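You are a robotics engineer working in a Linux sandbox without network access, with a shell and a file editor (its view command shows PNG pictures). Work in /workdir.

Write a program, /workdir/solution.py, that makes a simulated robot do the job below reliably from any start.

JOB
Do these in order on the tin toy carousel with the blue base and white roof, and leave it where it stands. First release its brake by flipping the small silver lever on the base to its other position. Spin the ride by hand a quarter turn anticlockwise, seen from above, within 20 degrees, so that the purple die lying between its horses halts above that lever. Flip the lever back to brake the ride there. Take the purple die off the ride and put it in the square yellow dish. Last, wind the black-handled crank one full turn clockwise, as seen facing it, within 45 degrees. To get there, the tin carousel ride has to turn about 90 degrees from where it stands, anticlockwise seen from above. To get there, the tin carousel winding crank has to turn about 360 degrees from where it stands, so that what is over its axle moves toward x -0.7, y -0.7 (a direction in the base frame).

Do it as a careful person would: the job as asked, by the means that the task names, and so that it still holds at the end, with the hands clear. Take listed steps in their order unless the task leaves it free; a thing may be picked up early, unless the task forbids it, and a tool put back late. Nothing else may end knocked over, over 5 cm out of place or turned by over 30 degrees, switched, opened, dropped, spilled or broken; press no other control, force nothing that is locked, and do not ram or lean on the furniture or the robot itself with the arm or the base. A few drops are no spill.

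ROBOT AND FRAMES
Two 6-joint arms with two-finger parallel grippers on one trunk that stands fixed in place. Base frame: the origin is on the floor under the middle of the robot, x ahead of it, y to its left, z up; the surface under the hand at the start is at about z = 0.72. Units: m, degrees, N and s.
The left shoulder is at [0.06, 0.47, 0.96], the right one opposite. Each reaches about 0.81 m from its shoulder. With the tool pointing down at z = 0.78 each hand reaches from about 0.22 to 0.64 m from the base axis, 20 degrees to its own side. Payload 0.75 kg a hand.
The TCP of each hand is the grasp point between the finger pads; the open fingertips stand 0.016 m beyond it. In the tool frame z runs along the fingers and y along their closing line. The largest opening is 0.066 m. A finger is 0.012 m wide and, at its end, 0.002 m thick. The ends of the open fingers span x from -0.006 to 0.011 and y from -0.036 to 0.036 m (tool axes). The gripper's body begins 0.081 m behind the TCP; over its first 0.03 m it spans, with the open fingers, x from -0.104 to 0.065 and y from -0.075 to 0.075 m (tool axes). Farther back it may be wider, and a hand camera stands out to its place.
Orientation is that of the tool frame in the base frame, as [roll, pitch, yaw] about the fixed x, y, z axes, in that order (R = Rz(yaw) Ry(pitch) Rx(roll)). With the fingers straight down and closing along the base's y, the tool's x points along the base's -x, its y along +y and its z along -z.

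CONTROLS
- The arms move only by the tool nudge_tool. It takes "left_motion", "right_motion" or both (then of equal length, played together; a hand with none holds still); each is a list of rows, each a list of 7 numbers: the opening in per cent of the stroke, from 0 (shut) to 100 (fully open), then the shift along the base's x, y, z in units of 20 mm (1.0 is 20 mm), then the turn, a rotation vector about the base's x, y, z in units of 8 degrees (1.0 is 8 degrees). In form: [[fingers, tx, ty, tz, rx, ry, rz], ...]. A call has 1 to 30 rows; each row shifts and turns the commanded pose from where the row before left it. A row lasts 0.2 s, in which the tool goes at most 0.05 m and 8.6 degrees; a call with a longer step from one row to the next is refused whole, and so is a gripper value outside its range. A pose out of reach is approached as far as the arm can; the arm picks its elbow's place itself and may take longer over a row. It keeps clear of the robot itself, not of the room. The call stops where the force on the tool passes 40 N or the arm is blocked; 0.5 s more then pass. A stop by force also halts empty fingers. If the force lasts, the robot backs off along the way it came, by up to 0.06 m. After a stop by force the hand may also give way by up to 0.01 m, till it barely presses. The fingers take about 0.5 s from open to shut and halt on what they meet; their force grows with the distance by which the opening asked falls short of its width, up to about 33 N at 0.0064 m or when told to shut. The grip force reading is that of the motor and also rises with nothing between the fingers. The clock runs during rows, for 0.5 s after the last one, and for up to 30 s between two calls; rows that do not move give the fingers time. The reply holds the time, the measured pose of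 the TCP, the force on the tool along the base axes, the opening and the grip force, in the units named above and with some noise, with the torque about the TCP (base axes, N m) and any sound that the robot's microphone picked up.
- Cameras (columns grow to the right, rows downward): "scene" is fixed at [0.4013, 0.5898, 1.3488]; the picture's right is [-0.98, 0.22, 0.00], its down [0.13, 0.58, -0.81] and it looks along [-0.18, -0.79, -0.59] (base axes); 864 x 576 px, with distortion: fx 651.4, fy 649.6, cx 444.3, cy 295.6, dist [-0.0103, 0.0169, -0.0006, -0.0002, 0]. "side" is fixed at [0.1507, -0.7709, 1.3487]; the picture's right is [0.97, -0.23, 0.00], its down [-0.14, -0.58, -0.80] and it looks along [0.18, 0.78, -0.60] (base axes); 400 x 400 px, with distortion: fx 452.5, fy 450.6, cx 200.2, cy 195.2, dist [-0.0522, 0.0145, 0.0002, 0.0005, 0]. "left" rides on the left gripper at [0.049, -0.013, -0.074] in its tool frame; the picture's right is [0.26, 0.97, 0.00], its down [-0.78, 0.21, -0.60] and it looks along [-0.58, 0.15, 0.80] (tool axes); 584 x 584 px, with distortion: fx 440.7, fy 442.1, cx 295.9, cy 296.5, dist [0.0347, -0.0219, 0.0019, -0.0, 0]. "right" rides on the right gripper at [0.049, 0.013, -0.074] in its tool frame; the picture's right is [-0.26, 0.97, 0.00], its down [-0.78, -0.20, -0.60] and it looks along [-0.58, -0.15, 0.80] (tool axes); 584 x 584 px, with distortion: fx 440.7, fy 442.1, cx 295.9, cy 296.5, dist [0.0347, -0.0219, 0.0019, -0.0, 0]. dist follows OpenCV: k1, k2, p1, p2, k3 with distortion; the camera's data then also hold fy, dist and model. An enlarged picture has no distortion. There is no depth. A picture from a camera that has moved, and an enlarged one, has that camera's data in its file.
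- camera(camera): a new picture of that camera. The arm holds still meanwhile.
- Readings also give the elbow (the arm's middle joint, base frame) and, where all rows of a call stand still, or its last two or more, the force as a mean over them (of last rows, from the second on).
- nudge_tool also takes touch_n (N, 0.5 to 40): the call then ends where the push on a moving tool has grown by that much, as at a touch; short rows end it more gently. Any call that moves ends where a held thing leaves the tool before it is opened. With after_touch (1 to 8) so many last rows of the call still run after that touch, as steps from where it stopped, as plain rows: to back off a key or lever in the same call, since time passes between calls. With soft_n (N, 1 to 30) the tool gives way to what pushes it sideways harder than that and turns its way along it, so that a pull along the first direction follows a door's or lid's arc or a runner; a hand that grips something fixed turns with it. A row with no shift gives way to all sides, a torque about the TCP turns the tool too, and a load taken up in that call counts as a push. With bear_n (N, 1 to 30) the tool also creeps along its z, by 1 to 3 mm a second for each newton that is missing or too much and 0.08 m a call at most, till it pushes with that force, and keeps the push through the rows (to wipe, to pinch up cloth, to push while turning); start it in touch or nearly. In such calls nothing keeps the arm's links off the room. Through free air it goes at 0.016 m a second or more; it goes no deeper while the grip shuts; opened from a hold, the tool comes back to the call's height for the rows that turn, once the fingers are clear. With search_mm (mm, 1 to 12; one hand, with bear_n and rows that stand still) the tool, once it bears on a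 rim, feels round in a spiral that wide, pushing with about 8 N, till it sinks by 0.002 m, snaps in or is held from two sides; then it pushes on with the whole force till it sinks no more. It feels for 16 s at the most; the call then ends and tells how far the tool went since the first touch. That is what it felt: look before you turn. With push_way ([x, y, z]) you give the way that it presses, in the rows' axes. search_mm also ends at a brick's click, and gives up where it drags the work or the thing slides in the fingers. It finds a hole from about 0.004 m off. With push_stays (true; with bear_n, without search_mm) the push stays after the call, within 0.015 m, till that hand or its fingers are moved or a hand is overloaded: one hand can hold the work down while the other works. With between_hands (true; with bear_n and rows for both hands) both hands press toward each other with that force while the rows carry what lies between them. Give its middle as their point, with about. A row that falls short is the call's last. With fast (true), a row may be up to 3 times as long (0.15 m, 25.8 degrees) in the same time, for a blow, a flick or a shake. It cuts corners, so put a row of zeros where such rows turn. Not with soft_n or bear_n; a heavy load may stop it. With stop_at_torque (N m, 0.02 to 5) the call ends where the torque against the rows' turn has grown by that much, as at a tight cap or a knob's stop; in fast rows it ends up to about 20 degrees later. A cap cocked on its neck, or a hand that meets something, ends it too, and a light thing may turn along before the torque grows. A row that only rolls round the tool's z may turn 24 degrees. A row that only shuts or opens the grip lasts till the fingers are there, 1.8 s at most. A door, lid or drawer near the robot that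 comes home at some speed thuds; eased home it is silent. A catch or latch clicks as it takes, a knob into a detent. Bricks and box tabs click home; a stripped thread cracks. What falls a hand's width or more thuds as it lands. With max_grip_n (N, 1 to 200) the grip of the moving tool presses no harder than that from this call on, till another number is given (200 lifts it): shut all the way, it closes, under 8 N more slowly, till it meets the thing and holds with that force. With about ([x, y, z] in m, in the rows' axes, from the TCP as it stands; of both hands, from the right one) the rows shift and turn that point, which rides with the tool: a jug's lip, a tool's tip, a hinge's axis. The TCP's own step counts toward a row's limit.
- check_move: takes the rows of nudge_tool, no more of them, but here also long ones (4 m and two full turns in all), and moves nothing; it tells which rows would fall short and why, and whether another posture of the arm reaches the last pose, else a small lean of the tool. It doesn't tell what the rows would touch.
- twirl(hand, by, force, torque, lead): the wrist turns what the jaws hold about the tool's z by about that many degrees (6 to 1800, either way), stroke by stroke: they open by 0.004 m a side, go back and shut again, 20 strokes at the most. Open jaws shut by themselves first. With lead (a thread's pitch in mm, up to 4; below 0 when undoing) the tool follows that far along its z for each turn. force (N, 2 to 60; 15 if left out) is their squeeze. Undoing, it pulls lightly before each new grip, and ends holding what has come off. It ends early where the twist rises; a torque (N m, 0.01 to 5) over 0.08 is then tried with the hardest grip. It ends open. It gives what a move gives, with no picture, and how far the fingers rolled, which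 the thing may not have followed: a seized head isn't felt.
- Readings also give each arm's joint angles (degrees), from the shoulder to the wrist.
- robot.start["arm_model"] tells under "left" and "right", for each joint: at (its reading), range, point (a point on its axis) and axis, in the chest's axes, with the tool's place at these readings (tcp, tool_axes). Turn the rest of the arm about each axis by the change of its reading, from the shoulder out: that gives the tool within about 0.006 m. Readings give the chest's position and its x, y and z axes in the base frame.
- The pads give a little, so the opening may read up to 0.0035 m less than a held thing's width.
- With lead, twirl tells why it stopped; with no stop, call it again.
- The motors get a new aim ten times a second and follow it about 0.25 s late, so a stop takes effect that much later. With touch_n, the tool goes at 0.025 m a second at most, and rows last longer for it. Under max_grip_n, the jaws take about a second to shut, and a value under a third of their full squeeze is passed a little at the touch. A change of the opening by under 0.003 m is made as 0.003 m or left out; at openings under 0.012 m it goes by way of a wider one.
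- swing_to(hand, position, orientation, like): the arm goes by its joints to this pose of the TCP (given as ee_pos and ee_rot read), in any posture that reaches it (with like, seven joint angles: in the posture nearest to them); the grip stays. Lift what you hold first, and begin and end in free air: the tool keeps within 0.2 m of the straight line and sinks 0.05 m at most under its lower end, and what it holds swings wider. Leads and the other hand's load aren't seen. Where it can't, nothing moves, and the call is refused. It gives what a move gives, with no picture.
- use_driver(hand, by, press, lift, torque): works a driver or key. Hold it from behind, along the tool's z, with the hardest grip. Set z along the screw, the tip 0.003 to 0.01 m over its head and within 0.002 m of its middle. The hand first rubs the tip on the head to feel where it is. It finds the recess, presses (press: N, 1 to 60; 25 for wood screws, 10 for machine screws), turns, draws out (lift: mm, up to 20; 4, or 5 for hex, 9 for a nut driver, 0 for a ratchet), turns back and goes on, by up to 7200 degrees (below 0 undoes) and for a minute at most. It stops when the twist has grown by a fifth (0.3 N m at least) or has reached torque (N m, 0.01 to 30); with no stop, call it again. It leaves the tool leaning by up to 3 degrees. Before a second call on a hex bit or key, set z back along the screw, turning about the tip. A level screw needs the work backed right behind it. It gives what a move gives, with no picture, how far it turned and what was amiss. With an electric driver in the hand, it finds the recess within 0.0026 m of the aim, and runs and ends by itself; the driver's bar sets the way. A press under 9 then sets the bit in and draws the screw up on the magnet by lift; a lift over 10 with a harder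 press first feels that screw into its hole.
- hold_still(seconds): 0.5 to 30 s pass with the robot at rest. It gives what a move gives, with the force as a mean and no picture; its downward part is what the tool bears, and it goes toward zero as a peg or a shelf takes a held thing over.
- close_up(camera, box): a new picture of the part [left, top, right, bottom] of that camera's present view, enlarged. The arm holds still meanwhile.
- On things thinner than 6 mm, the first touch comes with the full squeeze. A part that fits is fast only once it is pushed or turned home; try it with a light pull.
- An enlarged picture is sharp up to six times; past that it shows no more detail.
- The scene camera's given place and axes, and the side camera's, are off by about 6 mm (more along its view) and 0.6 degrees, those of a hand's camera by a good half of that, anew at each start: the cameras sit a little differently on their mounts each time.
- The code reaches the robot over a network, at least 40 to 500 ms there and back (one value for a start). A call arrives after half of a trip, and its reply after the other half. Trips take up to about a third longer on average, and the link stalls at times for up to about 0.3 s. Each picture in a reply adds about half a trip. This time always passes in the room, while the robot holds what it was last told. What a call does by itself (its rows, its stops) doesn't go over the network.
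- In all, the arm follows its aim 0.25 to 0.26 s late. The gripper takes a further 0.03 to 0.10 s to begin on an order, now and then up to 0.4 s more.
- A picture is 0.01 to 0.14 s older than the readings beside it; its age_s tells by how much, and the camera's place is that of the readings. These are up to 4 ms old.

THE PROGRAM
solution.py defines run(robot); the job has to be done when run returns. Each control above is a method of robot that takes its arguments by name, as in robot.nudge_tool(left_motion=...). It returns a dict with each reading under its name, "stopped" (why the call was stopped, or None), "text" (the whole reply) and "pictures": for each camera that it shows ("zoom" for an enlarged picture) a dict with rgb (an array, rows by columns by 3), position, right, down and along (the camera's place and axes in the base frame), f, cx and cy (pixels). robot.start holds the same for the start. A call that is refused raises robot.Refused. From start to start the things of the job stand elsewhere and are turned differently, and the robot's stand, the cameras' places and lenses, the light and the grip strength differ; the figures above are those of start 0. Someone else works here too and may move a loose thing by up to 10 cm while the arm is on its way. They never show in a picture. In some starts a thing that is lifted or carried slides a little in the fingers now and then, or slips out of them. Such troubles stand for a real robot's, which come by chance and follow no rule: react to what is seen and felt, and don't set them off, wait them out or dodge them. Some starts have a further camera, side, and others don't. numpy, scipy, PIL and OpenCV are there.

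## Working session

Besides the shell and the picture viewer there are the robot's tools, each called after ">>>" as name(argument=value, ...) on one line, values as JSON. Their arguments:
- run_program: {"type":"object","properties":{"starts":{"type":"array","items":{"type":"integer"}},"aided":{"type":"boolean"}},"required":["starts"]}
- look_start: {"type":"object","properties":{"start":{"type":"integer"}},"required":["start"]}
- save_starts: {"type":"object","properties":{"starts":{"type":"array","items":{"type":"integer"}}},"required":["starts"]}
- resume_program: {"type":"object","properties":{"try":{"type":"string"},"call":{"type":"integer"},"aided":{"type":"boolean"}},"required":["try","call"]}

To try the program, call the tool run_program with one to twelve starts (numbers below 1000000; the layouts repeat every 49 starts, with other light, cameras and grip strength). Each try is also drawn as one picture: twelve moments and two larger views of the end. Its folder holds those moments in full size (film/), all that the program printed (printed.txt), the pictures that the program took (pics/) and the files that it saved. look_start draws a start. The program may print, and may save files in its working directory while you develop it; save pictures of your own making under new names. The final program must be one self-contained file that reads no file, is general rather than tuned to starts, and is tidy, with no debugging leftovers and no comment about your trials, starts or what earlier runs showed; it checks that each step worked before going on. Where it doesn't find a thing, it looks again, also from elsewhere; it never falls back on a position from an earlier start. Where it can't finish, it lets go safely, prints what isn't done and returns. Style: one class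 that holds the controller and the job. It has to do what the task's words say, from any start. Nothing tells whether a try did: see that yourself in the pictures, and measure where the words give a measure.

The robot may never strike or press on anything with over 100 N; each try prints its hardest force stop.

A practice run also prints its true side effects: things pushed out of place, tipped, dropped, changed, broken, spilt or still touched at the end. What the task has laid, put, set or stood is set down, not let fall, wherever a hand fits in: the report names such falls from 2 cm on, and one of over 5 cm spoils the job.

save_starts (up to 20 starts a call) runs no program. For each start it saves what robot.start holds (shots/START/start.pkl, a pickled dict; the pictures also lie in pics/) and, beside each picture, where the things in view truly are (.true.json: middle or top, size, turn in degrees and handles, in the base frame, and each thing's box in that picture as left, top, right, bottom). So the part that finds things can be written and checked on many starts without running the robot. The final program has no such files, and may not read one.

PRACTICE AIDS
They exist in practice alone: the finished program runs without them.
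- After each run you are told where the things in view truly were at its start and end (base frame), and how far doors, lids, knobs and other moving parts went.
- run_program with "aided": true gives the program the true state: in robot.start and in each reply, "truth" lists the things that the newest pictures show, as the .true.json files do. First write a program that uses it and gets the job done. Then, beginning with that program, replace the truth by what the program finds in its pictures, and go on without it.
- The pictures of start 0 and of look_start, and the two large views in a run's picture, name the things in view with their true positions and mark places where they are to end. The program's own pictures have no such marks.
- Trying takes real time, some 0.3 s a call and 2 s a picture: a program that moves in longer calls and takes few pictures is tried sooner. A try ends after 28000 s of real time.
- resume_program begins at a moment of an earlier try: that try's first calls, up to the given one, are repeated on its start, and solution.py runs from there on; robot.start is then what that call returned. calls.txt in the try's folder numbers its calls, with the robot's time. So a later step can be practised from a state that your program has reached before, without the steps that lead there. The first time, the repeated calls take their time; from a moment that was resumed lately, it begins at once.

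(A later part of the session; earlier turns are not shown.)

```bash
cd /workdir/src; wc -l *.py; cat d_ctrl.py
```

```text
  147 a_geometry.py
  200 b_vision.py
  144 c_kin.py
  471 d_ctrl.py
    1 e0.py
    2 e1.py
   24 e10.py
   45 e11.py
    3 e2.py
   22 e4.py
   17 e5.py
   21 e6.py
   26 e7.py
   12 e8.py
   33 e9.py
  449 f_job.py
   96 x_debug.py
 1713 total
class Unfinished(Exception):
    """A try at a step has failed."""


class CarouselJob:
    """The controller of both arms and the job. Poses are in the carousel's frame unless said otherwise."""

    PARK = np.radians([10, -25, 105, 0, 100, 10])
    LEADS = np.radians([[-0.1, -1.8, -0.9, -0.2, -0.1, -0.2], [0.1, 0.0, 0.0, 0.2, 0.1, 0.2]])
    LEARNING = np.array([0.3, 0.9, 0.7, 0.15, 0.25, 0.15])
    STIFFNESS = np.array([150, 150, 150, 90, 90, 90])
    YAW, RIDE, CRANK = 3, 4, 5

    def __init__(self, robot):
        self.robot = robot
        self.arms = {hand: make_arm(robot.start, hand) for hand in HANDS}
        self.left, self.right = self.arms.values()
        self.fixed_cameras = [name for name in ("scene", "side") if name in robot.start["pictures"]]
        self.read(robot.start)
        # The estimate: the carousel's x, y, z and yaw, the angles of its ride and its crank,
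        # then for each arm six joint offsets and the seat of its camera.
        self.state = np.zeros(30)
        arm_spread = np.r_[np.radians([1.2, 1, 1, 3, 2, 3.5]), [0.004] * 3, [0.006] * 3]
        self.covariance = np.diag(np.r_[0, 0, 0.003, 0, 3, 3, arm_spread, arm_spread] ** 2)
        self.lever, self.die, self.dish = -LEVER_SWING, None, None
        self.located, self.setbacks, self.random = False, 0, np.random.default_rng(0)
        for index, arm in enumerate(self.arms.values()):
            arm.offsets, arm.seat = slice(6 + 12 * index, 12 + 12 * index), slice(12 + 12 * index, 18 + 12 * index)
            arm.home, arm.command, arm.opening, arm.leads = arm.joints, arm.joints, arm.width, self.LEADS.copy()
            arm.other, arm.way_out, arm.parked, arm.calibrated = self.arms[HANDS[1 - index]], [], False, False
            arm.view = make_view(robot.start["pictures"][arm.hand])
            self.seat_camera(arm)

    @property
    def ride(self):
        return self.state[self.RIDE]

    @property
    def crank(self):
        return self.state[self.CRANK]

    def toy(self, state=None):
        """The carousel's frame in the base frame."""
        x, y, z, yaw = (self.state if state is None else state)[:4]
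        return frame((x, y, TABLE_Z + z)) @ turn(Z, yaw)

    def solids(self):
        return carousel(self.lever, self.ride, self.crank)

    def doubt(self, shift=0.0, yaw=0.0, ride=0.0, crank=0.0):
        """Widens the estimate's spread, after something may have moved."""
        self.covariance[:6, :6] += np.diag(np.array([shift, shift, 0, yaw, ride, crank]) ** 2)

    # ------------------------------------------------------------ moving

    def read(self, reply):
        self.reply = reply
        for hand, arm in self.arms.items():
            arm.joints = np.radians(reply[f"{hand}_joint angles"])[JOINTS]
            axes = Rotation.from_euler("xyz", reply[f"{hand}_ee_rot"], degrees=True).as_matrix()
            self.refine_joints(arm, frame(reply[f"{hand}_ee_pos"], axes), 0.005)
            arm.width = reply[f"{hand}_gripper_width"]

    @staticmethod
    def refine_joints(arm, reading, limit):
        """The tool's pose is read more finely than the joints are."""
        arm.reading, finer = reading, solve(arm, reading, arm.joints)
        if finer is not None and np.abs(finer - arm.joints).max() < limit:
            arm.joints = finer

    def true_joints(self, arm):
        return arm.joints + self.state[arm.offsets]

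    def tool(self, arm):
        """Where the tool truly is."""
        return inverse(self.toy()) @ forward(arm, self.true_joints(arm))

    def send(self, arm, commands, pause=2, **options):
        """Plays a list of motor commands, split into rows that the robot takes. Tells whether all of them ran."""
        rows = []
        for command in commands:
            start, poses = arm.command, [forward(arm, arm.command)]
            size = step_between(poses[0], forward(arm, command))
            count = int(max(np.linalg.norm(size[:3]) / 0.04, np.linalg.norm(size[3:]) / 0.13)) + 1
            poses += [forward(arm, start + (command - start) * k / count) for k in range(1, count + 1)]
            rows += [step_between(a, b) / np.repeat([0.02, np.radians(8)], 3) for a, b in zip(poses, poses[1:])]
            arm.command = command
        percent = float(np.clip(100 * arm.opening / STROKE, 0, 100))
        rows = [[percent, *row.tolist()] for row in rows + [np.zeros(6)] * pause]
        for first in range(0, len(rows), 30):
            self.read(self.robot.nudge_tool(**{f"{arm.hand}_motion": rows[first:first + 30]}, **options))
            if self.reply["stopped"]:
                arm.command, arm.other.command = arm.joints, arm.other.joints
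                return False
        return True

    def grip(self, arm, opening, force=200):
        arm.opening = opening
        self.send(arm, [], pause=5, max_grip_n=force)

    def follow(self, arm, poses, pushes=None):
        """Goes through the poses, pushing with the given forces. Tells whether it got through.

        Each motor is led by as much as friction and weight hold it back; free moves refine these leads.
        """
        path = track(arm, [self.toy() @ pose for pose in poses], self.true_joints(arm))
        if path is None:
            raise Unfinished(f"the {arm.hand} arm can't reach")
        commands, here, lead, way = [], arm.joints, np.clip(arm.command - arm.joints, *arm.leads), np.zeros(6)
        for index, joints in enumerate(path):
            step = joints - self.state[arm.offsets] - here
            moving = np.abs(step) > 0.001
            here, way = here + moving * step, np.where(moving, np.sign(step), way)
            lead = np.where(moving, np.where(way > 0, arm.leads[1], arm.leads[0]), lead)
            commands.append(here + lead)
            if pushes is not None:
                tool, points, axes = chain(arm, joints)
                commands[-1] += np.cross(axes, tool[:3, 3] - points) @ self.toy()[:3, :3] @ pushes[index] / self.STIFFNESS
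        done = self.send(arm, commands)
        if done and pushes is None:
            change = self.LEARNING * np.clip(here - arm.joints, -0.03, 0.03)
            arm.leads += change * np.array([way < 0, way > 0]) + 0.4 * change * np.array([way > 0, way < 0])
            arm.leads = np.sort(np.clip(arm.leads, self.LEADS - 0.03, self.LEADS + 0.03), axis=0)
        return done

    def glide(self, arm, pose, tolerance=0.002, spacing=0.01):
        """Moves the tool along a straight line and corrects what is left of the way."""
        for poses in [straight(self.tool(arm), pose, spacing)] + [[pose]] * 3:
            if not self.follow(arm, poses):
                raise Unfinished(f"the {arm.hand} hand was stopped")
            error = step_between(self.tool(arm), pose)
            distance = np.linalg.norm(error[:3])
            if distance < tolerance and np.linalg.norm(error[3:]) < 0.01 + 5 * tolerance:
                return
        if distance > tolerance + 0.004:
            raise Unfinished(f"the {arm.hand} hand is held back")

    def swing(self, arm, joints, longest=1.2):
        """Goes by the joints to true joint positions; in shorter swings where the robot refuses a long one."""
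        start = self.true_joints(arm)
        lead = np.where(joints > start, arm.leads[1], arm.leads[0])
        arm.parked = False
        for stop in np.linspace(start, joints, int(np.abs(joints - start).max() / longest) + 2)[1:]:
            command = stop - self.state[arm.offsets] + lead
            pose = forward(arm, command)
            try:
                self.read(self.robot.swing_to(
                    hand=arm.hand, position=pose[:3, 3].tolist(), like=np.insert(np.degrees(command), 2, 0).tolist(),
                    orientation=Rotation.from_matrix(pose[:3, :3]).as_euler("xyz", degrees=True).tolist()))
            except self.robot.Refused:
                if longest < 0.3:
                    raise
                self.swing(arm, stop, longest / 2.5)
                continue
            if self.reply["stopped"] or np.abs(command - arm.joints)[:3].max() > 0.12:
                arm.command, arm.other.command = arm.joints, arm.other.joints
                raise Unfinished(f"the {arm.hand} arm was stopped on its way")
            arm.command = command

    # ------------------------------------------------------------ planning

    def surroundings(self, arm, crank=True):
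        """A function that gives the distances of points from all that this arm must keep clear of."""
        toy, other = self.toy(), arm.other
        hand = cKDTree(apply(self.tool(other), np.r_[HAND_BODY, finger_points(other.opening)]))
        links = cKDTree(apply(inverse(toy), link_points(other, self.true_joints(other))))

        def distances(points):
            return np.min([points[:, 2], box_distance(apply(toy, points), *ROBOT_STAND),
                           carousel_distance(points, self.crank if crank else None), horse_distance(points, self.ride),
                           hand.query(points, distance_upper_bound=0.1)[0] - 0.025,
                           links.query(points, distance_upper_bound=0.15)[0] - 0.06], 0)

        return distances

    @staticmethod
    def hand_room(distances, poses, opening):
        """The least distances of the hand's body and of its fingers from the surroundings."""
        return [distances(np.concatenate([apply(pose, points) for pose in poses])).min()
                for points in (HAND_BODY, finger_points(opening))]

    def link_room(self, arm, distances, joints):
        return distances(apply(inverse(self.toy()), link_points(arm, joints))).min() - LINK_R

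    def travel(self, arm, goal):
        """Swings to true joint positions, by way of up to two others where the direct way isn't clear."""
        start, distances = self.true_joints(arm), self.surroundings(arm)

        def room(joints):
            pose = inverse(self.toy()) @ forward(arm, joints)
            return min(self.link_room(arm, distances, joints), *self.hand_room(distances, [pose], arm.opening))

        def clear(first, second, wanted):
            return all(room(joints) >= min([wanted] + [gap - 0.003 + wanted * np.abs(joints - end).max() for end, gap in ends])
                       for joints in np.linspace(first, second, int(np.abs(second - first).max() / 0.08) + 3)[1:-1])

        def detour(share, size):
            joints = start + (goal - start) * share
            tool, points, axes = chain(arm, joints)
            outward = polar(1, azimuth_of((tool - self.toy())[:3, 3]))
            shift = self.random.uniform(0, size, 3) @ [Z, -tool[:3, 2], outward] + self.random.normal(0, size / 5, 3)
            slopes = np.cross(axes[:3], tool[:3, 3] - points[:3]).T
            return joints + np.r_[np.linalg.lstsq(slopes, shift, rcond=None)[0].clip(-0.8, 0.8), 0, 0, 0]

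        ends = [(joints, room(joints)) for joints in (start, goal)]
        routes = [(), (0.5,), (0.1,), (0.9,), (0.1, 0.9), (0, 1)] * 60
        for attempt, shares in enumerate(routes):
            stops = [detour(share, min(0.25, 0.06 + 0.004 * attempt)) for share in shares] + [goal]
            inside = all((arm.limits[:, 0] < stop).all() and (stop < arm.limits[:, 1]).all() for stop in stops)
            wanted = np.interp(attempt, (30, 300), (0.04, 0.015))
            if inside and all(clear(first, second, wanted) for first, second in zip([start] + stops, stops)):
                for stop in stops:
                    self.swing(arm, stop)
                return
        raise Unfinished(f"there is no clear way for the {arm.hand} arm")

    def choose(self, arm, plans):
        """The best of some plans that the arm can carry out, with the joints at its first pose, or None.

        A plan has a list of tool poses and a merit, in metres of clearance. Stretched or straight joints
        and long swings count against it; after setbacks chance has a say, so that other plans get tried.
        """
        best, distances = None, self.surroundings(arm)
        for plan in plans:
            plan.merit += self.random.normal(0, 0.0004 * self.setbacks)
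        for plan in sorted(plans, key=lambda plan: -plan.merit):
            if best and plan.merit < best.score + 0.002:
                break
            poses = [self.toy() @ pose for ends in zip(plan.poses, plan.poses[1:]) for pose in straight(*ends, 0.025)]
            for joints in postures(arm, self.toy() @ plan.poses[0]):
                path = track(arm, poses, joints)
                if path is None:
                    continue
                path = np.array([joints] + path)
                slack = np.min([path - arm.limits[:, 0], arm.limits[:, 1] - path])
                score = plan.merit - (0.04 * max(0, 0.45 - np.abs(path[:, 4]).min()) + 0.04 * max(0, 0.25 - slack)
                                      + 0.02 * max(0, 0.9 - path[:, 2].min())
                                      + 0.0004 * np.abs(joints - self.true_joints(arm)).sum())
                if ((not best or score > best.score)
                        and min(self.link_room(arm, distances, joints) for joints in path[::2]) > 0.01):
                    best = SimpleNamespace(**vars(plan), score=score, joints=joints)
        return best

    def begin(self, arm, plan):
        """Takes the hand to a plan's first pose."""
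        if plan is None:
            raise Unfinished(f"the {arm.hand} hand finds no way to its work")
        if plan.opening != arm.opening:
            self.grip(arm, plan.opening)
        self.travel(arm, plan.joints)

    def back_out(self, arm):
        """Leaves a tight place by the way that was noted on going in."""
        while arm.way_out:
            try:
                self.follow(arm, straight(self.tool(arm), arm.way_out.pop(0), 0.012))
            except Unfinished:
                continue

    def park(self, arm):
        self.back_out(arm)
        if not arm.parked:
            (self.travel if self.located else self.swing)(arm, self.PARK)
            arm.parked = True

    def face(self, arm, target, distance, azimuths, elevations, marks=None):
        """Brings the hand's camera to look at a point, with the marks in sight if it can. Tells whether it got there."""
        aim = frame(arm.mount[:3, 3], Rotation.align_vectors([arm.mount[:3, :3] @ (0, -0.22, 1)], [Z])[0].as_matrix())
        marks, distances, plans = [target] if marks is None else marks, self.surroundings(arm), []
        for azimuth, elevation, roll in grid(azimuths, elevations, range(0, 360, 45)):
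            pose = tool_pose(target, azimuth + 180, elevation, roll) @ frame(-distance * Z) @ inverse(aim)
            room = min(self.hand_room(distances, [pose], arm.opening))
            view = SimpleNamespace(pose=pose @ arm.mount, covers=self.covers(arm, 0.006), focal=1.25 * arm.view.focal,
                                   centre=arm.view.centre, size=arm.view.size)
            if room > 0.025:
                merit = (0.2 * min(room, 0.05) + 0.1 * in_sight(view, marks).mean()
                         + self.random.normal(0, 0.003 * self.setbacks))
                plans.append(SimpleNamespace(poses=[pose], merit=merit))
        plan = self.choose(arm, plans)
        if plan:
            self.travel(arm, plan.joints)
        return plan is not None

    # ------------------------------------------------------------ seeing

    def mount(self, arm, state):
        return displaced(arm.mount, state[arm.seat])

    def covers(self, arm, margin):
        """The fingers in the frame of the hand's camera."""
        return placed(inverse(self.mount(arm, self.state)), fingers(arm.width, margin))

    def camera_pose(self, arm, state):
        return inverse(self.toy(state)) @ forward(arm, arm.joints + state[arm.offsets]) @ self.mount(arm, state)

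    def seat_camera(self, arm):
        """Finds from the fingers' outlines where the camera sits on the hand."""
        arm.mount = inverse(arm.reading) @ arm.view.pose

        def build(seat):
            return placed(inverse(frame(seat) @ arm.mount), fingers(arm.width))

        span = np.linspace(-0.009, 0.009, 13)
        seats = grid(span, span, span[::2])
        guess = seats[np.argmax(shift_scores(arm.view, build(np.zeros(3)), -seats @ arm.mount[:3, :3], 5))]
        result = fit(arm.view, build, guess, np.zeros(3), 0.004 ** 2 * np.eye(3), (12, 8, 5))
        if result.match > 0.4:
            index = np.arange(3) + arm.seat.start
            self.state[index] = result.values
            self.covariance[index, index] = 0.0007 ** 2

    def take_view(self, camera):
        view = make_view(self.robot.camera(camera=camera)["pictures"][camera])
        if camera in self.arms:
            arm = self.arms[camera]
            self.refine_joints(arm, view.pose @ inverse(arm.mount), 0.02)
            view.pose, view.covers = self.camera_pose(arm, self.state), self.covers(arm, 0.002)
        else:
            view.pose = inverse(self.toy()) @ view.pose
        view.camera = camera
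        return view

    def close_up(self, view, point, radius):
        """An enlarged picture of what lies around a point in the view that was taken last."""
        point = apply(inverse(view.pose), point)
        half = np.clip(radius * view.focal[0] / point[2], view.size[0] / 12, view.size[1] / 3)
        middle = np.clip(project(view, point), half, view.size - 1 - half)
        reply = self.robot.close_up(camera=view.camera, box=np.r_[middle - half, middle + half].astype(int).tolist())
        zoom = make_view(reply["pictures"]["zoom"])
        zoom.pose = view.pose @ inverse(view.given_pose) @ zoom.given_pose
        zoom.covers = placed(inverse(zoom.pose) @ view.pose, view.covers)
        return zoom

    def sight(self, arm, state):
        """The camera's pose, and how that pose and the angles of ride and crank change with the estimate."""
        pose = self.camera_pose(arm, state)
        slopes = np.array([step_between(pose, self.camera_pose(arm, state + step)) / 1e-5
                           for step in 1e-5 * np.eye(len(state))]).T
        return pose, np.r_[slopes, np.eye(len(state))[[self.RIDE, self.CRANK]]]

    def look(self, arm, strict=True):
        """Fits the carousel to a new picture of the hand's camera and refines the estimate with it."""
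        view = self.take_view(arm.hand)
        self.doubt(0.0005, 0.15, 0.1, 0.1)
        self.covariance[arm.offsets, arm.offsets] += 0.002 ** 2 * np.eye(6)
        noise = np.diag(np.repeat([0.0004, 0.0015, 0.7], [3, 3, 2]) ** 2)
        pose, slopes = self.sight(arm, self.state)
        spread = 2 * slopes @ self.covariance @ slopes.T + 9 * noise

        def build(values):
            solids = carousel(self.lever, self.ride + values[6], self.crank + values[7])
            return placed(inverse(displaced(pose, values)), solids)

        span = np.linspace(-1, 1, 13) * min(0.045, 2 * np.sqrt(np.diag(spread)[:3].max()))
        shifts = grid(span, span, span[::2])
        shift = shifts[np.argmax(shift_scores(view, build(np.zeros(8)), shifts, 6))]
        result = fit(view, build, np.r_[-pose[:3, :3] @ shift, np.zeros(5)], np.zeros(8), spread, (30, 20, 12, 8, 5))
        view.result = result
        if result.points < 30 or (result.match < 0.45 and not strict):
            return view
        if result.match < 0.45:
            self.located = False
            raise Unfinished("the carousel isn't where it was")
        seen = displaced(pose, result.values)
        error = np.linalg.inv(result.information + np.diag([1.0] * 6 + [1e-4] * 2)) + noise
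        state = self.state
        for _ in range(3):
            pose, slopes = self.sight(arm, state)
            gain = self.covariance @ slopes.T @ np.linalg.inv(slopes @ self.covariance @ slopes.T + error)
            miss = np.r_[step_between(pose, seen), result.values[6:]]
            miss[:6] += slopes[:6] @ (state - self.state)
            state = self.state + gain @ miss
        self.state, self.covariance = state, self.covariance - gain @ slopes @ self.covariance
        view.pose = self.camera_pose(arm, state)
        return view

    def search(self, view):
        """Looks for the carousel all over a picture and takes its place from there. Tells whether it is found."""
        to_camera = inverse(self.toy() @ view.pose)
        span = np.linspace(-0.1, 0.1, 21)
        shifts, fits = grid(span, span, [0, ], [0]), []

        def build(values):
            return placed(to_camera @ self.toy(values), self.solids())

        def refit(guess, reaches):
            return fit(view, build, guess, guess, np.diag(np.array([0.03, 0.03, 0.005, 3]) ** 2), reaches)

        for middle in grid((0.42, 0.62), (-0.2, 0, 0.2), [0], [self.state[self.YAW]]):
            scores = shift_scores(view, build(middle), shifts[:, :3] @ to_camera[:3, :3].T, 6)
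            fits.append((scores.max(), middle + shifts[np.argmax(scores)]))
        best = max((refit(guess, (16, 10, 6)) for _, guess in sorted(fits, key=lambda pair: -pair[0])[:3]),
                   key=lambda result: result.hits * result.match)
        turns = np.arange(-40, 41, 4)
        scores = scan(view, lambda yaw: placed(view.pose, build(best.values + (0, 0, 0, yaw))), turns)
        best = refit(best.values + (0, 0, 0, turns[np.argmax(scores - 0.0005 * np.abs(turns))]), (6, 4))
        view.result = best
        if best.match < 0.5 or best.hits < 60:
            return False
        self.state[[0, 1, self.YAW]] = best.values[[0, 1, 3]]
        self.doubt(0.012, 3)
        return True

    def locate(self):
        """Finds the carousel with a fixed camera, or else with a hand's camera from high above."""
        for arm in self.arms.values():
            self.park(arm)
        for camera in self.fixed_cameras + list(HANDS):
            if camera in self.arms:
                self.swing(self.arms[camera], self.arms[camera].home)
            found = self.search(self.take_view(camera))
            if camera in self.arms:
                self.park(self.arms[camera])
            if found:
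                self.located, self.left.calibrated, self.right.calibrated = True, False, False
                return
        raise Unfinished("the carousel isn't to be seen")

    def survey(self, arm):
        """Looks at the whole carousel from the front. The left hand reads off its crank, the right its lever."""
        self.back_out(arm)
        if not self.located:
            self.locate()
        self.park(arm.other)
        if not self.holds_die(arm) and arm.opening < STROKE:
            self.grip(arm, STROKE)
        marks = [polar(0.155, 180, 0.03), polar(0.155, 180, 0.07), polar(0.195, CRANK_AZIMUTH, 0.01)] * 3
        marks += [polar(0.1, azimuth, z) for azimuth in (120, 180, 240) for z in (0.11, 0.17)] + [polar(0.12, 180, 0.25)]
        azimuths = (150, 165, 180) if arm is self.left else (175, 190, 205)
        if not self.face(arm, polar(0.08, 165, 0.09), 0.34, azimuths, (20, 30), marks):
            raise Unfinished(f"the {arm.hand} hand gets no view of the carousel")
        view = self.look(arm)
        self.read_ride(view)
        (self.read_crank if arm is self.left else self.read_lever)(view)
        arm.calibrated = True
        return self.look(arm)

    def read_lever(self, view):
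        """The lever stands in that position in which its end hides the blue of the base."""
        end, angles = grid(np.linspace(-0.025, -0.015, 6), (-0.002, 0, 0.002), [0]), (-LEVER_SWING, LEVER_SWING)
        samples = [colour_at(view, "not blue", apply(lever_frame(angle), end)) for angle in angles]
        view.lever_scores = shares = [sample.sum() / len(end) for sample in samples]
        if min(map(len, samples)) < len(end) or np.ptp(shares) < 0.3:
            raise Unfinished("the lever isn't to be seen")
        self.lever = angles[np.argmax(shares)]

    def read_crank(self, view):
        angles = self.crank + np.arange(-180, 180, 6)
        view.crank_scores = scores = scan(view, lambda angle: placed(crank_frame(angle), CRANK) + unlit(BASE), angles)
        if scores.max() < 0.3:
            raise Unfinished("the crank isn't to be seen")
        self.reset_angle(self.CRANK, angles[np.argmax(scores)], 9)

    def read_ride(self, view):
        """The outlines tell the ride's angle up to quarter turns; the horses' colours tell the rest."""
        angles = self.ride + np.arange(-45, 45, 3)
        view.ride_scores = scores = scan(view, lambda angle: placed(turn(Z, angle), RIDE) + unlit(BASE), angles)
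        angles = angles[np.argmax(scores)] + np.array([0, 90, -90, 180])
        flank, votes = grid([HORSE_R], np.linspace(-0.012, 0.012, 5), (0.152, 0.158)), np.array([4.0, 0, 0, 0])
        for index, angle in enumerate(angles):
            for azimuth, colour in HORSE_COLOURS:
                if abs(wrapped(angle + azimuth - azimuth_of(view.pose[:3, 3]))) < 85:
                    votes[index] += (colour_at(view, colour, apply(turn(Z, angle + azimuth), flank)) - 0.3).sum()
        view.quarter_scores = votes
        self.reset_angle(self.RIDE, angles[np.argmax(votes)], 4.5)

    def reset_angle(self, index, angle, slack):
        if abs(angle - self.state[index]) > slack:
            self.state[index] = angle
            self.covariance[index, index] += (1.5 * slack) ** 2
```

```bash
cd /workdir/src; cat f_job.py
```

```text
    def ready(self, arm):
        """Makes sure that the arm has had a look at the whole carousel since it was last located."""
        if not (self.located and arm.calibrated):
            self.survey(arm)

    # ------------------------------------------------------------ holding the carousel

    def steady(self, arm):
        """Presses the shut fingertips on the rim of the base: lever and crank are stiff enough to shift the toy."""
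        distances, plans = self.surroundings(arm), []
        azimuths, sign = ((125, 135), -1) if arm is self.left else ((205, 215, 225), 1)
        for azimuth, aside, pitch, roll in grid(azimuths, (0, 15, 30), (35, 45), (-90, 90)):
            press = pad_pose(polar(0.122, azimuth, RIM_Z), azimuth + 180 + sign * aside, pitch, roll, 0)
            poses = [frame(polar(0.05, azimuth, 0.03)) @ press, frame(0.01 * Z) @ press, press]
            merit = min(0.02, self.hand_room(distances, poses, 0)[0]) - 0.00005 * (aside + abs(azimuth - azimuths[0]))
            plans.append(SimpleNamespace(poses=poses, opening=0.0, merit=merit))
        plan = self.choose(arm, plans)
        self.begin(arm, plan)
        self.look(arm)
        arm.way_out = plan.poses[1::-1]
        self.glide(arm, plan.poses[1], 0.003)
        self.look(arm)
        self.glide(arm, frame(0.002 * Z) @ plan.poses[2])
        for push in (6, 10, 14, 17, 20):
            if not self.follow(arm, [plan.poses[2]], [-push * Z]):
                raise Unfinished("the press on the rim was stopped")
            if np.linalg.norm(self.reply[f"{arm.hand}_force"]) > 27:
                break
        if np.linalg.norm((self.tool(arm) - plan.poses[2])[:3, 3]) > 0.008:
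            raise Unfinished("the fingertips have missed the rim")

    # ------------------------------------------------------------ the lever

    @staticmethod
    def lever_plan(goal, heading, pitch):
        """A finger's pad lifts the lever from below; the back of the shut fingers presses it down.

        The hand is twisted till the pad lies level along the lever, so that it meets the lever's very end.
        The pad slides outward as it lifts, since its friction would otherwise hold that end back.
        """
        way = np.sign(goal)
        opening, aside = (0.04, 0.02) if way > 0 else (0.0, 0.007)
        twist = np.degrees(np.arctan(np.sin(np.radians(pitch)) / np.tan(np.radians(heading))))

        def pose(angle, gap=0.0, back=0.0, slid=0.0):
            corner = apply(lever_frame(angle), (-0.0275 if way > 0 else -0.025, -0.005 * (way > 0), -way * (0.0025 + gap)))
            return pad_pose(corner + (way > 0) * (0.005 - slid) * X, heading, pitch, -90 - twist, 0.012) @ frame((0, aside, -back))

        return SimpleNamespace(opening=opening, pose=pose, poses=[
            frame(0.04 * Z) @ pose(-goal, 0.006, 0.08), pose(-goal, 0.006, 0.035), pose(-goal, 0.006), pose(goal, slid=0.008)])

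    def flip_lever(self, goal):
        arm, way = self.right, np.sign(goal)
        distances, plans = self.surroundings(arm), []
        for heading, pitch in grid(range(35, 70, 5), range(23, 42, 3)):
            plan = self.lever_plan(goal, heading, pitch)
            body, tips = self.hand_room(distances, plan.poses, plan.opening)
            slant = -plan.poses[2][:3, 2] @ lever_frame(-LEVER_SWING)[:3, 2]
            plan.merit, plan.name = min(body, 0.016) + min(tips, 0.008) - 0.025 * slant, (heading, pitch, body, tips)
            plans.append(plan)
        plan = self.choose(arm, plans)
        self.begin(arm, plan)
        self.look(arm)
        arm.way_out = plan.poses[1::-1]
        self.glide(arm, plan.poses[1], 0.003)
        self.look(arm)
        self.glide(arm, plan.poses[2], spacing=0.006)
        for push in range(2, 32, 2):
            angle = np.degrees(np.arcsin(np.clip((self.tool(arm) - plan.pose(0))[2, 3] / 0.025, -1, 1)))
            if angle * way > 15 or "click" in self.reply.get("heard", ""):
                break
            angle = np.clip(angle + 10 * way, -20, 20)
            self.follow(arm, [plan.pose(angle, slid=min(0.008, 0.001 * push))], [way * push * lever_frame(min(angle * way, 0) * way)[:3, 2]])
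        self.lever = goal
        arm.way_out = [plan.pose(goal, 0.007, 0, 0.008), plan.pose(goal, 0.007, 0.04, 0.008), plan.poses[0]]
        self.back_out(arm)
        self.doubt(0.003, 1.5)

    def set_lever(self, goal):
        """Tells whether the lever is at that angle afterwards."""
        for arm in (self.left, self.right) if goal > 0 else (self.right,):
            self.ready(arm)
        if self.lever != goal:
            if goal > 0:
                self.steady(self.left)
            self.flip_lever(goal)
            self.back_out(self.left)
            self.survey(self.right)
        return self.lever == goal

    # ------------------------------------------------------------ the ride

    def drag_roof(self, degrees):
        """Turns the ride with the shut fingertips resting on its roof."""
        arm, radius, height = self.right, 0.095, 0.268
        middle = azimuth_of(apply(inverse(self.toy()), arm.points[1]))
        start, distances, plans = middle - degrees / 2, self.surroundings(arm), []
        for aside, pitch, roll in grid((-25, 0, 25), (25, 40, 55), (0, -90, 90, 180)):
            def pose(angle, lift=0.0, axes=(middle + 180 + aside, pitch, roll)):
                return pad_pose(polar(radius, start + angle, height + lift), *axes, 0)

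            poses = [pose(0, 0.045), pose(0), pose(degrees / 2), pose(degrees), pose(degrees, 0.045)]
            merit = min(0.03, self.hand_room(distances, poses, 0)[0]) - 0.0001 * abs(pitch - 40)
            plans.append(SimpleNamespace(pose=pose, poses=poses, opening=0.0, merit=merit, name=(aside, pitch, roll)))
        plan = self.choose(arm, plans)
        self.begin(arm, plan)
        arm.way_out = [plan.poses[0]]
        self.glide(arm, plan.pose(0, 0.015), 0.004)
        self.follow(arm, [plan.pose(0, lift) for lift in (0.01, 0.005, 0, -0.004)], np.outer((0, 0, -1, -2), Z))
        tip = pad_point(self.tool(arm), 0)
        first, turned, lift = azimuth_of(tip), 0.0, tip[2] - height - 0.001
        self.doubt(0.001, 0.5, 0.05 * abs(degrees) + 2)
        for _ in range(8):
            angles = turned + np.linspace(0.25, 1, 4) * np.clip(degrees - turned, -22, 22)
            arm.way_out = [plan.pose(angles[-1], 0.045)]
            going = self.follow(arm, [plan.pose(angle, lift) for angle in angles], [-4 * Z] * 4)
            turned = wrapped(azimuth_of(pad_point(self.tool(arm), 0)) - first)
            if not going or (degrees - turned) * np.sign(degrees) < 2.5:
                break
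        self.state[self.RIDE] += turned
        arm.way_out = [frame(0.045 * Z) @ self.tool(arm)]
        self.back_out(arm)

    def turn_ride(self):
        """Tells whether the ride is seen to stand a quarter turn on."""
        goal = self.first_ride + 90
        self.ready(self.right)
        for slack in (4, 4, 6, 8):
            if abs(goal - self.ride) > slack:
                self.drag_roof(np.clip(goal - self.ride, -100, 100))
                self.survey(self.right)
        return abs(goal - self.ride) < 10

    # ------------------------------------------------------------ the die

    @staticmethod
    def on_deck(point):
        return np.hypot(*point[:2]) < RIM_R

    def on_table(self, point):
        x, y, _ = apply(self.toy(), point)
        return np.hypot(*point[:2]) > DRUM_R and 0.17 < x < 0.74 and abs(y) < 0.65

    def in_dish(self, point):
        return self.dish is not None and np.abs(apply(inverse(self.dish), point)[:2]).max() < DISH_SIDE / 2

    def spot_die(self, view, near=None):
        """The die on the ride, on the table or in the dish; with near, only within a few centimetres of that pose."""
        for height, place, screens in ((DECK_Z, self.on_deck, []), (0.001, self.on_table, SCREEN)):
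            def allowed(point, place=place):
                return place(point) and (near is None or np.linalg.norm(point - near[:3, 3]) < 0.04)

            die = spot(view, DIE, height + DIE_SIDE / 2, allowed, screens)
            if die is not None:
                return die
        return None

    def spot_dish(self, view):
        dish = spot(view, DISH, 0, self.on_table, SCREEN, 0.4)
        return dish if dish is not None and self.shows_dish(view, dish) else None

    def shows_dish(self, view, dish):
        """Tells whether the picture is yellow just where a dish at that pose would be."""
        span = np.linspace(-0.12, 0.12, 40)
        points = apply(dish, grid(span, span, [0]))
        held = [(None, 1.6 * DIE[0][1] + pad_point(self.tool(arm), 0.005)) for arm in self.arms.values() if self.holds_die(arm)]
        points = points[in_sight(view, points, SCREEN + held)]
        covered, yellow = ~in_sight(view, points, placed(dish, DISH)), colour_at(view, "yellow", points) > 0.5
        view.overlap = ((covered & yellow).sum(), (covered | yellow).sum())
        return (covered & yellow).sum() > 0.75 * max(80, (covered | yellow).sum())

    def table_views(self, hints):
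        """Pictures of the table by the hands' cameras: at the poses that are hinted at, then all around."""
        places = [hint[:3, 3] * (1, 1, 0) for hint in hints if hint is not None]
        places += [apply(inverse(self.toy()), (x, y, TABLE_Z)) * (1, 1, 0)
                   for x, y in ((0.44, -0.32), (0.3, -0.1), (0.62, -0.3), (0.3, -0.48), (0.32, 0.15), (0.5, 0.32))]
        for place in places:
            arm = self.right if apply(self.toy(), place)[1] < 0.1 else self.left
            marks = place + grid((-0.08, 0, 0.08), (-0.08, 0, 0.08), [0])
            self.park(arm.other)
            if self.face(arm, place, 0.32, range(90, 271, 30), (55, 70), marks):
                yield self.take_view(arm.hand)

    def find_dish(self):
        """The fixed cameras only give hints, since the carousel may hide much of the dish from them."""
        hints = [self.spot_dish(self.take_view(camera)) for camera in self.fixed_cameras[::-1]]
        for view in self.table_views(hints + [self.dish]):
            dish = self.spot_dish(view)
            if dish is not None:
                self.dish = dish
                return
        raise Unfinished("the dish isn't to be seen")

    def find_die(self):
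        """Looks for the die where it was last known to be, then on the ride, then all over the table."""
        def views():
            if self.die is not None and not self.on_deck(self.die[:3, 3]):
                yield from islice(self.table_views([self.die]), 1)
            yield self.survey(self.right)
            yield from self.table_views([self.spot_die(self.take_view(camera)) for camera in self.fixed_cameras])
            yield self.survey(self.left)

        for view in views():
            die = self.spot_die(view)
            if die is not None:
                finer, dish = self.spot_die(self.close_up(view, die[:3, 3], 0.035), die), self.spot_dish(view)
                self.die, self.dish = die if finer is None else finer, self.dish if dish is None else dish
                return
        raise Unfinished("the die isn't to be seen")

    def die_plan(self, heading, pitch, depth):
        """On the ride the hand comes in level between two horses; on the table it comes down along its fingers."""
        centre, corners = self.die[:3, 3], apply(self.die, DIE[0][1])
        opening = np.ptp(corners @ polar(1, heading + 90)) + (0.008 if self.on_deck(centre) else 0.018)

        def pose(back, lift=0.0):
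            grasp = pad_pose(self.die[:3, 3] + lift * Z, heading, pitch, 0, depth)
            if self.on_deck(centre):
                return frame(polar(-back, heading, 0.004 + 0.1 * back)) @ grasp
            return frame(0.002 * Z) @ grasp @ frame(-back * Z)

        far = max(0.06, 0.16 - np.hypot(*centre[:2]))
        return SimpleNamespace(opening=opening, pose=pose, far=far, depth=depth, name=(heading, pitch, depth),
                               poses=[pose(back) for back in (far, 0.04, 0.02, 0.01, 0)] + [pose(0, 0.004)])

    def plan_pick(self, arm):
        centre, distances, plans = self.die[:3, 3], self.surroundings(arm), []
        if self.on_deck(centre):
            gap = azimuth_of(centre) - wrapped(azimuth_of(centre) - self.ride, 90)
            choices = grid(gap + 180 + np.arange(-40, 41, 4), (19, 22, 25), (0.003, 0.007))
        else:
            choices = grid(azimuth_of(self.die[:3, 0]) + np.arange(0, 360, 15), (50, 65, 80), [0.005])
        for choice in choices:
            plan = self.die_plan(*choice)
            body, tips = self.hand_room(lambda points: np.minimum(distances(points), self.dish_distance(points)),
                                        plan.poses, plan.opening)
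            plan.merit = min(body, 0.007) + 2 * min(tips, 0.004) + 0.6 * plan.depth - 0.3 * plan.opening
            plan.name += (body, tips)
            if body > -0.004 and tips > -0.007:
                plans.append(plan)
        return self.choose(arm, plans)

    def dish_distance(self, points):
        """Distances from the wall of the dish."""
        local = apply(inverse(self.dish), points)
        section = np.c_[np.abs(local[:, :2]).max(1), local[:, 2]]
        return box_distance(section, (DISH_SIDE / 2 - 0.006, -1), (DISH_SIDE / 2, DISH_HEIGHT))

    def pick_die(self):
        """Takes the die with the hand that gets at it best, and returns that arm."""
        options = []
        for arm, bonus in ((self.right, 0.008), (self.left, 0)):
            plan = self.plan_pick(arm)
            if plan:
                options.append((plan.score + bonus, arm, plan))
        if not options:
            raise Unfinished("no hand gets at the die")
        _, arm, plan = max(options, key=lambda option: option[0])
        self.ready(arm)
        self.park(arm.other)
        self.begin(arm, plan)
        arm.way_out = [plan.pose(plan.far)]
        planned, seen = self.die, False
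        for back, tolerance in ((0.04, 0.003), (0.018, 0.002), (0, 0.0015)):
            view = self.look(arm) if self.on_deck(planned[:3, 3]) else self.take_view(arm.hand)
            die = self.spot_die(view, self.die)
            if die is not None:
                self.die, seen = die, True
            if np.linalg.norm((self.die - planned)[:3, 3]) > 0.015 or (back == 0 and not seen):
                raise Unfinished("the die isn't where it was")
            self.glide(arm, plan.pose(back), tolerance, 0.006)
        self.grip(arm, 0)
        arm.depth, arm.way_out = plan.depth, [plan.pose(0.03, 0.004), plan.pose(plan.far + 0.01, 0.004)]
        if self.holds_die(arm):
            self.glide(arm, plan.pose(0, 0.005), 0.002)
        else:
            self.grip(arm, plan.opening)
        self.back_out(arm)
        self.doubt(0.002, 1, 3)
        if not self.holds_die(arm):
            raise Unfinished("the die isn't in the fingers")
        return arm

    @staticmethod
    def holds_die(arm):
        return arm.opening == 0 and 0.011 < arm.width < 0.028

    def plan_set_down(self, arm, points):
        distances, plans = self.surroundings(arm), []
        for point in points:
            for heading, pitch in grid(range(-90, 91, 15), (45, 55, 65, 75)):
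                pose = pad_pose(point + (0, 0, DIE_SIDE * 0.9), heading, pitch, 0, arm.depth)
                poses = [frame(0.06 * Z) @ pose, pose]
                body = self.hand_room(lambda spots: np.minimum(distances(spots), self.dish_distance(spots)), poses, 0.035)[0]
                if body > 0.006:
                    plans.append(SimpleNamespace(poses=poses, opening=0, merit=min(body, 0.025), point=point, name=(heading, pitch, body)))
        return self.choose(arm, plans)

    def set_down(self, arm, plan):
        """Lowers the die from the plan's first pose and lets go of it."""
        arm.way_out = [plan.poses[0]]
        self.follow(arm, straight(self.tool(arm), frame(0.008 * Z) @ plan.poses[1]))
        self.follow(arm, straight(self.tool(arm), plan.poses[1], 0.004))
        self.die = frame(pad_point(self.tool(arm), arm.depth))
        self.grip(arm, min(arm.width + 0.016, 0.04))
        self.back_out(arm)

    def lay_aside(self, arm):
        """Lays the die on the table in front of the robot, where both hands reach it."""
        points = [apply(inverse(self.toy()), (x, y, TABLE_Z)) for x, y in grid((0.3, 0.34), (-0.1, -0.05, 0))]
        points = [point * (1, 1, 0) for point in points if not self.in_dish(point)]
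        plan = self.plan_set_down(arm, sorted(points, key=lambda point: -min(np.hypot(*point[:2]), 0.22))[:2])
        self.begin(arm, plan)
        self.set_down(arm, plan)

    def deliver_die(self, arm):
        for _ in range(4):
            plan = self.plan_set_down(arm, [apply(self.dish, DISH_FLOOR * Z)])
            if plan is None:
                return self.lay_aside(arm)
            self.begin(arm, plan)
            if not self.holds_die(arm):
                self.die = frame(pad_point(self.tool(arm), 0) * (1, 1, 0))
                raise Unfinished("the die has slipped out")
            if self.shows_dish(self.take_view(arm.hand), self.dish):
                return self.set_down(arm, plan)
            self.find_dish()
        raise Unfinished("the dish isn't under the hand")

    def move_die(self):
        """Tells whether the die is seen to lie in the dish."""
        for arm in self.arms.values():
            if self.holds_die(arm):
                self.deliver_die(arm)
        if self.dish is None:
            self.find_dish()
        for _ in range(3):
            self.find_die()
            if self.in_dish(self.die[:3, 3]):
                return True
            self.deliver_die(self.pick_die())
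        return False

    # ------------------------------------------------------------ the crank

    def plan_stroke(self, arm, rest):
        """A part of the turn. The handle doesn't spin on its crank, so the hand turns with it about the axle."""
        distances, plans, start, opening = self.surroundings(arm, crank=False), [], self.crank, 0.032
        for sweep, lean, pitch in grid(np.unique(np.minimum((30, 45, 60), rest)), range(-65, 16, 10), (50, 60, 70)):
            grasp = pad_pose((0.173, 0, -CRANK_THROW), 180, pitch, 0, 0.01)
            grasp[:3, :3] = turn(X, start - lean)[:3, :3] @ grasp[:3, :3]

            def pose(angle, back=0.0, grasp=grasp):
                return crank_frame(angle) @ grasp @ frame(-back * Z)

            poses = [pose(start, 0.06), pose(start), pose(start + sweep / 2), pose(start + sweep), pose(start + sweep, 0.04)]
            body, tips = self.hand_room(distances, poses, opening)
            merit = min(body, 0.015) + 2 * min(tips, 0.003) + 0.0001 * sweep
            plans.append(SimpleNamespace(pose=pose, poses=poses, opening=opening, merit=merit, sweep=sweep, name=(sweep, lean, pitch, body, tips)))
        return self.choose(arm, plans)

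    def stroke(self, arm, plan):
        """Grips the handle and leads it on. Where it lags behind, the next stroke pushes harder."""
        self.begin(arm, plan)
        arm.way_out = [plan.poses[0]]
        self.glide(arm, plan.pose(self.crank, 0.035), 0.004)
        self.look(arm, strict=False)
        self.glide(arm, plan.pose(self.crank), 0.003, 0.006)
        try:
            self.grip(arm, 0)
            if not 0.015 < arm.width < 0.025:
                raise Unfinished("the handle isn't in the fingers")
            grasp, cranks = inverse(crank_frame(self.crank)) @ self.tool(arm), self.crank + np.linspace(0, plan.sweep, 9)[1:]
            done = self.follow(arm, [crank_frame(angle) @ grasp for angle in cranks],
                               [-self.crank_push * crank_frame(angle)[:3, 1] for angle in cranks])
            held, reached = (pad_point(pose, 0.01) * (0, 1, 1) for pose in (grasp, inverse(crank_frame(cranks[-1])) @ self.tool(arm)))
            lag = np.degrees(signed_angle(held, reached, X))
            self.state[self.CRANK] = cranks[-1] - lag
            self.crank_push = min(20, self.crank_push + 4 * (lag > 10))
            self.note('crank', lag)
            if not done:
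                raise Unfinished("the stroke was stopped")
        finally:
            self.doubt(0.001, 0.5, 0.3, 6)
            self.grip(arm, plan.opening)
            arm.way_out = [self.tool(arm) @ frame(-0.045 * Z)]
        self.back_out(arm)

    def wind_crank(self):
        """Tells whether the crank is seen to stand one turn on."""
        goal, self.crank_push = self.first_crank + 360, 0.0
        for arm in (self.right, self.left):
            self.ready(arm)
        if goal - self.crank > 20:
            self.steady(self.right)
            for _ in range(14):
                if goal - self.crank > 12:
                    self.stroke(self.left, self.plan_stroke(self.left, goal - self.crank))
            self.back_out(self.right)
            self.survey(self.left)
        return abs(goal - self.crank) <= 20

    # ------------------------------------------------------------ the job

    def inspect(self):
        """Notes how the carousel stands before anything is done."""
        self.survey(self.left)
        self.survey(self.right)
        self.first_lever, self.first_ride, self.first_crank = self.lever, self.ride, self.crank
        return True

    def run(self):
        steps = [("finding the carousel", self.inspect),
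                 ("releasing the brake", lambda: self.set_lever(-self.first_lever)),
                 ("turning the ride", self.turn_ride),
                 ("braking the ride", lambda: self.set_lever(self.first_lever)),
                 ("putting the die in the dish", self.move_die),
                 ("winding the crank", self.wind_crank)]
        while steps and self.setbacks < 6:
            try:
                self.note('step', steps[0][0])
                if not steps[0][1]():
                    raise Unfinished("it hasn't come out right")
                steps, self.setbacks = steps[1:], 0
            except (Unfinished, self.robot.Refused) as problem:
                print(f"Setback in {steps[0][0]}: {problem}")
                self.setbacks += 1
                self.recover()
        self.finish()
        print("Not done: " + ", ".join(name for name, _ in steps) if steps else "The job is done.")

    def recover(self):
        for arm in (self.left, self.right):
            self.back_out(arm)
        self.left.calibrated = self.right.calibrated = False
        self.doubt(0.005, 2)

    def finish(self):
        """Lays down what is still held and takes both hands clear."""
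        for arm in self.arms.values():
            for action in ([self.lay_aside] if self.holds_die(arm) else []) + [self.park]:
                try:
                    action(arm)
                except (Unfinished, self.robot.Refused) as problem:
                    print(f"While clearing away: {problem}")

    def note(self, *words):
        pass
```

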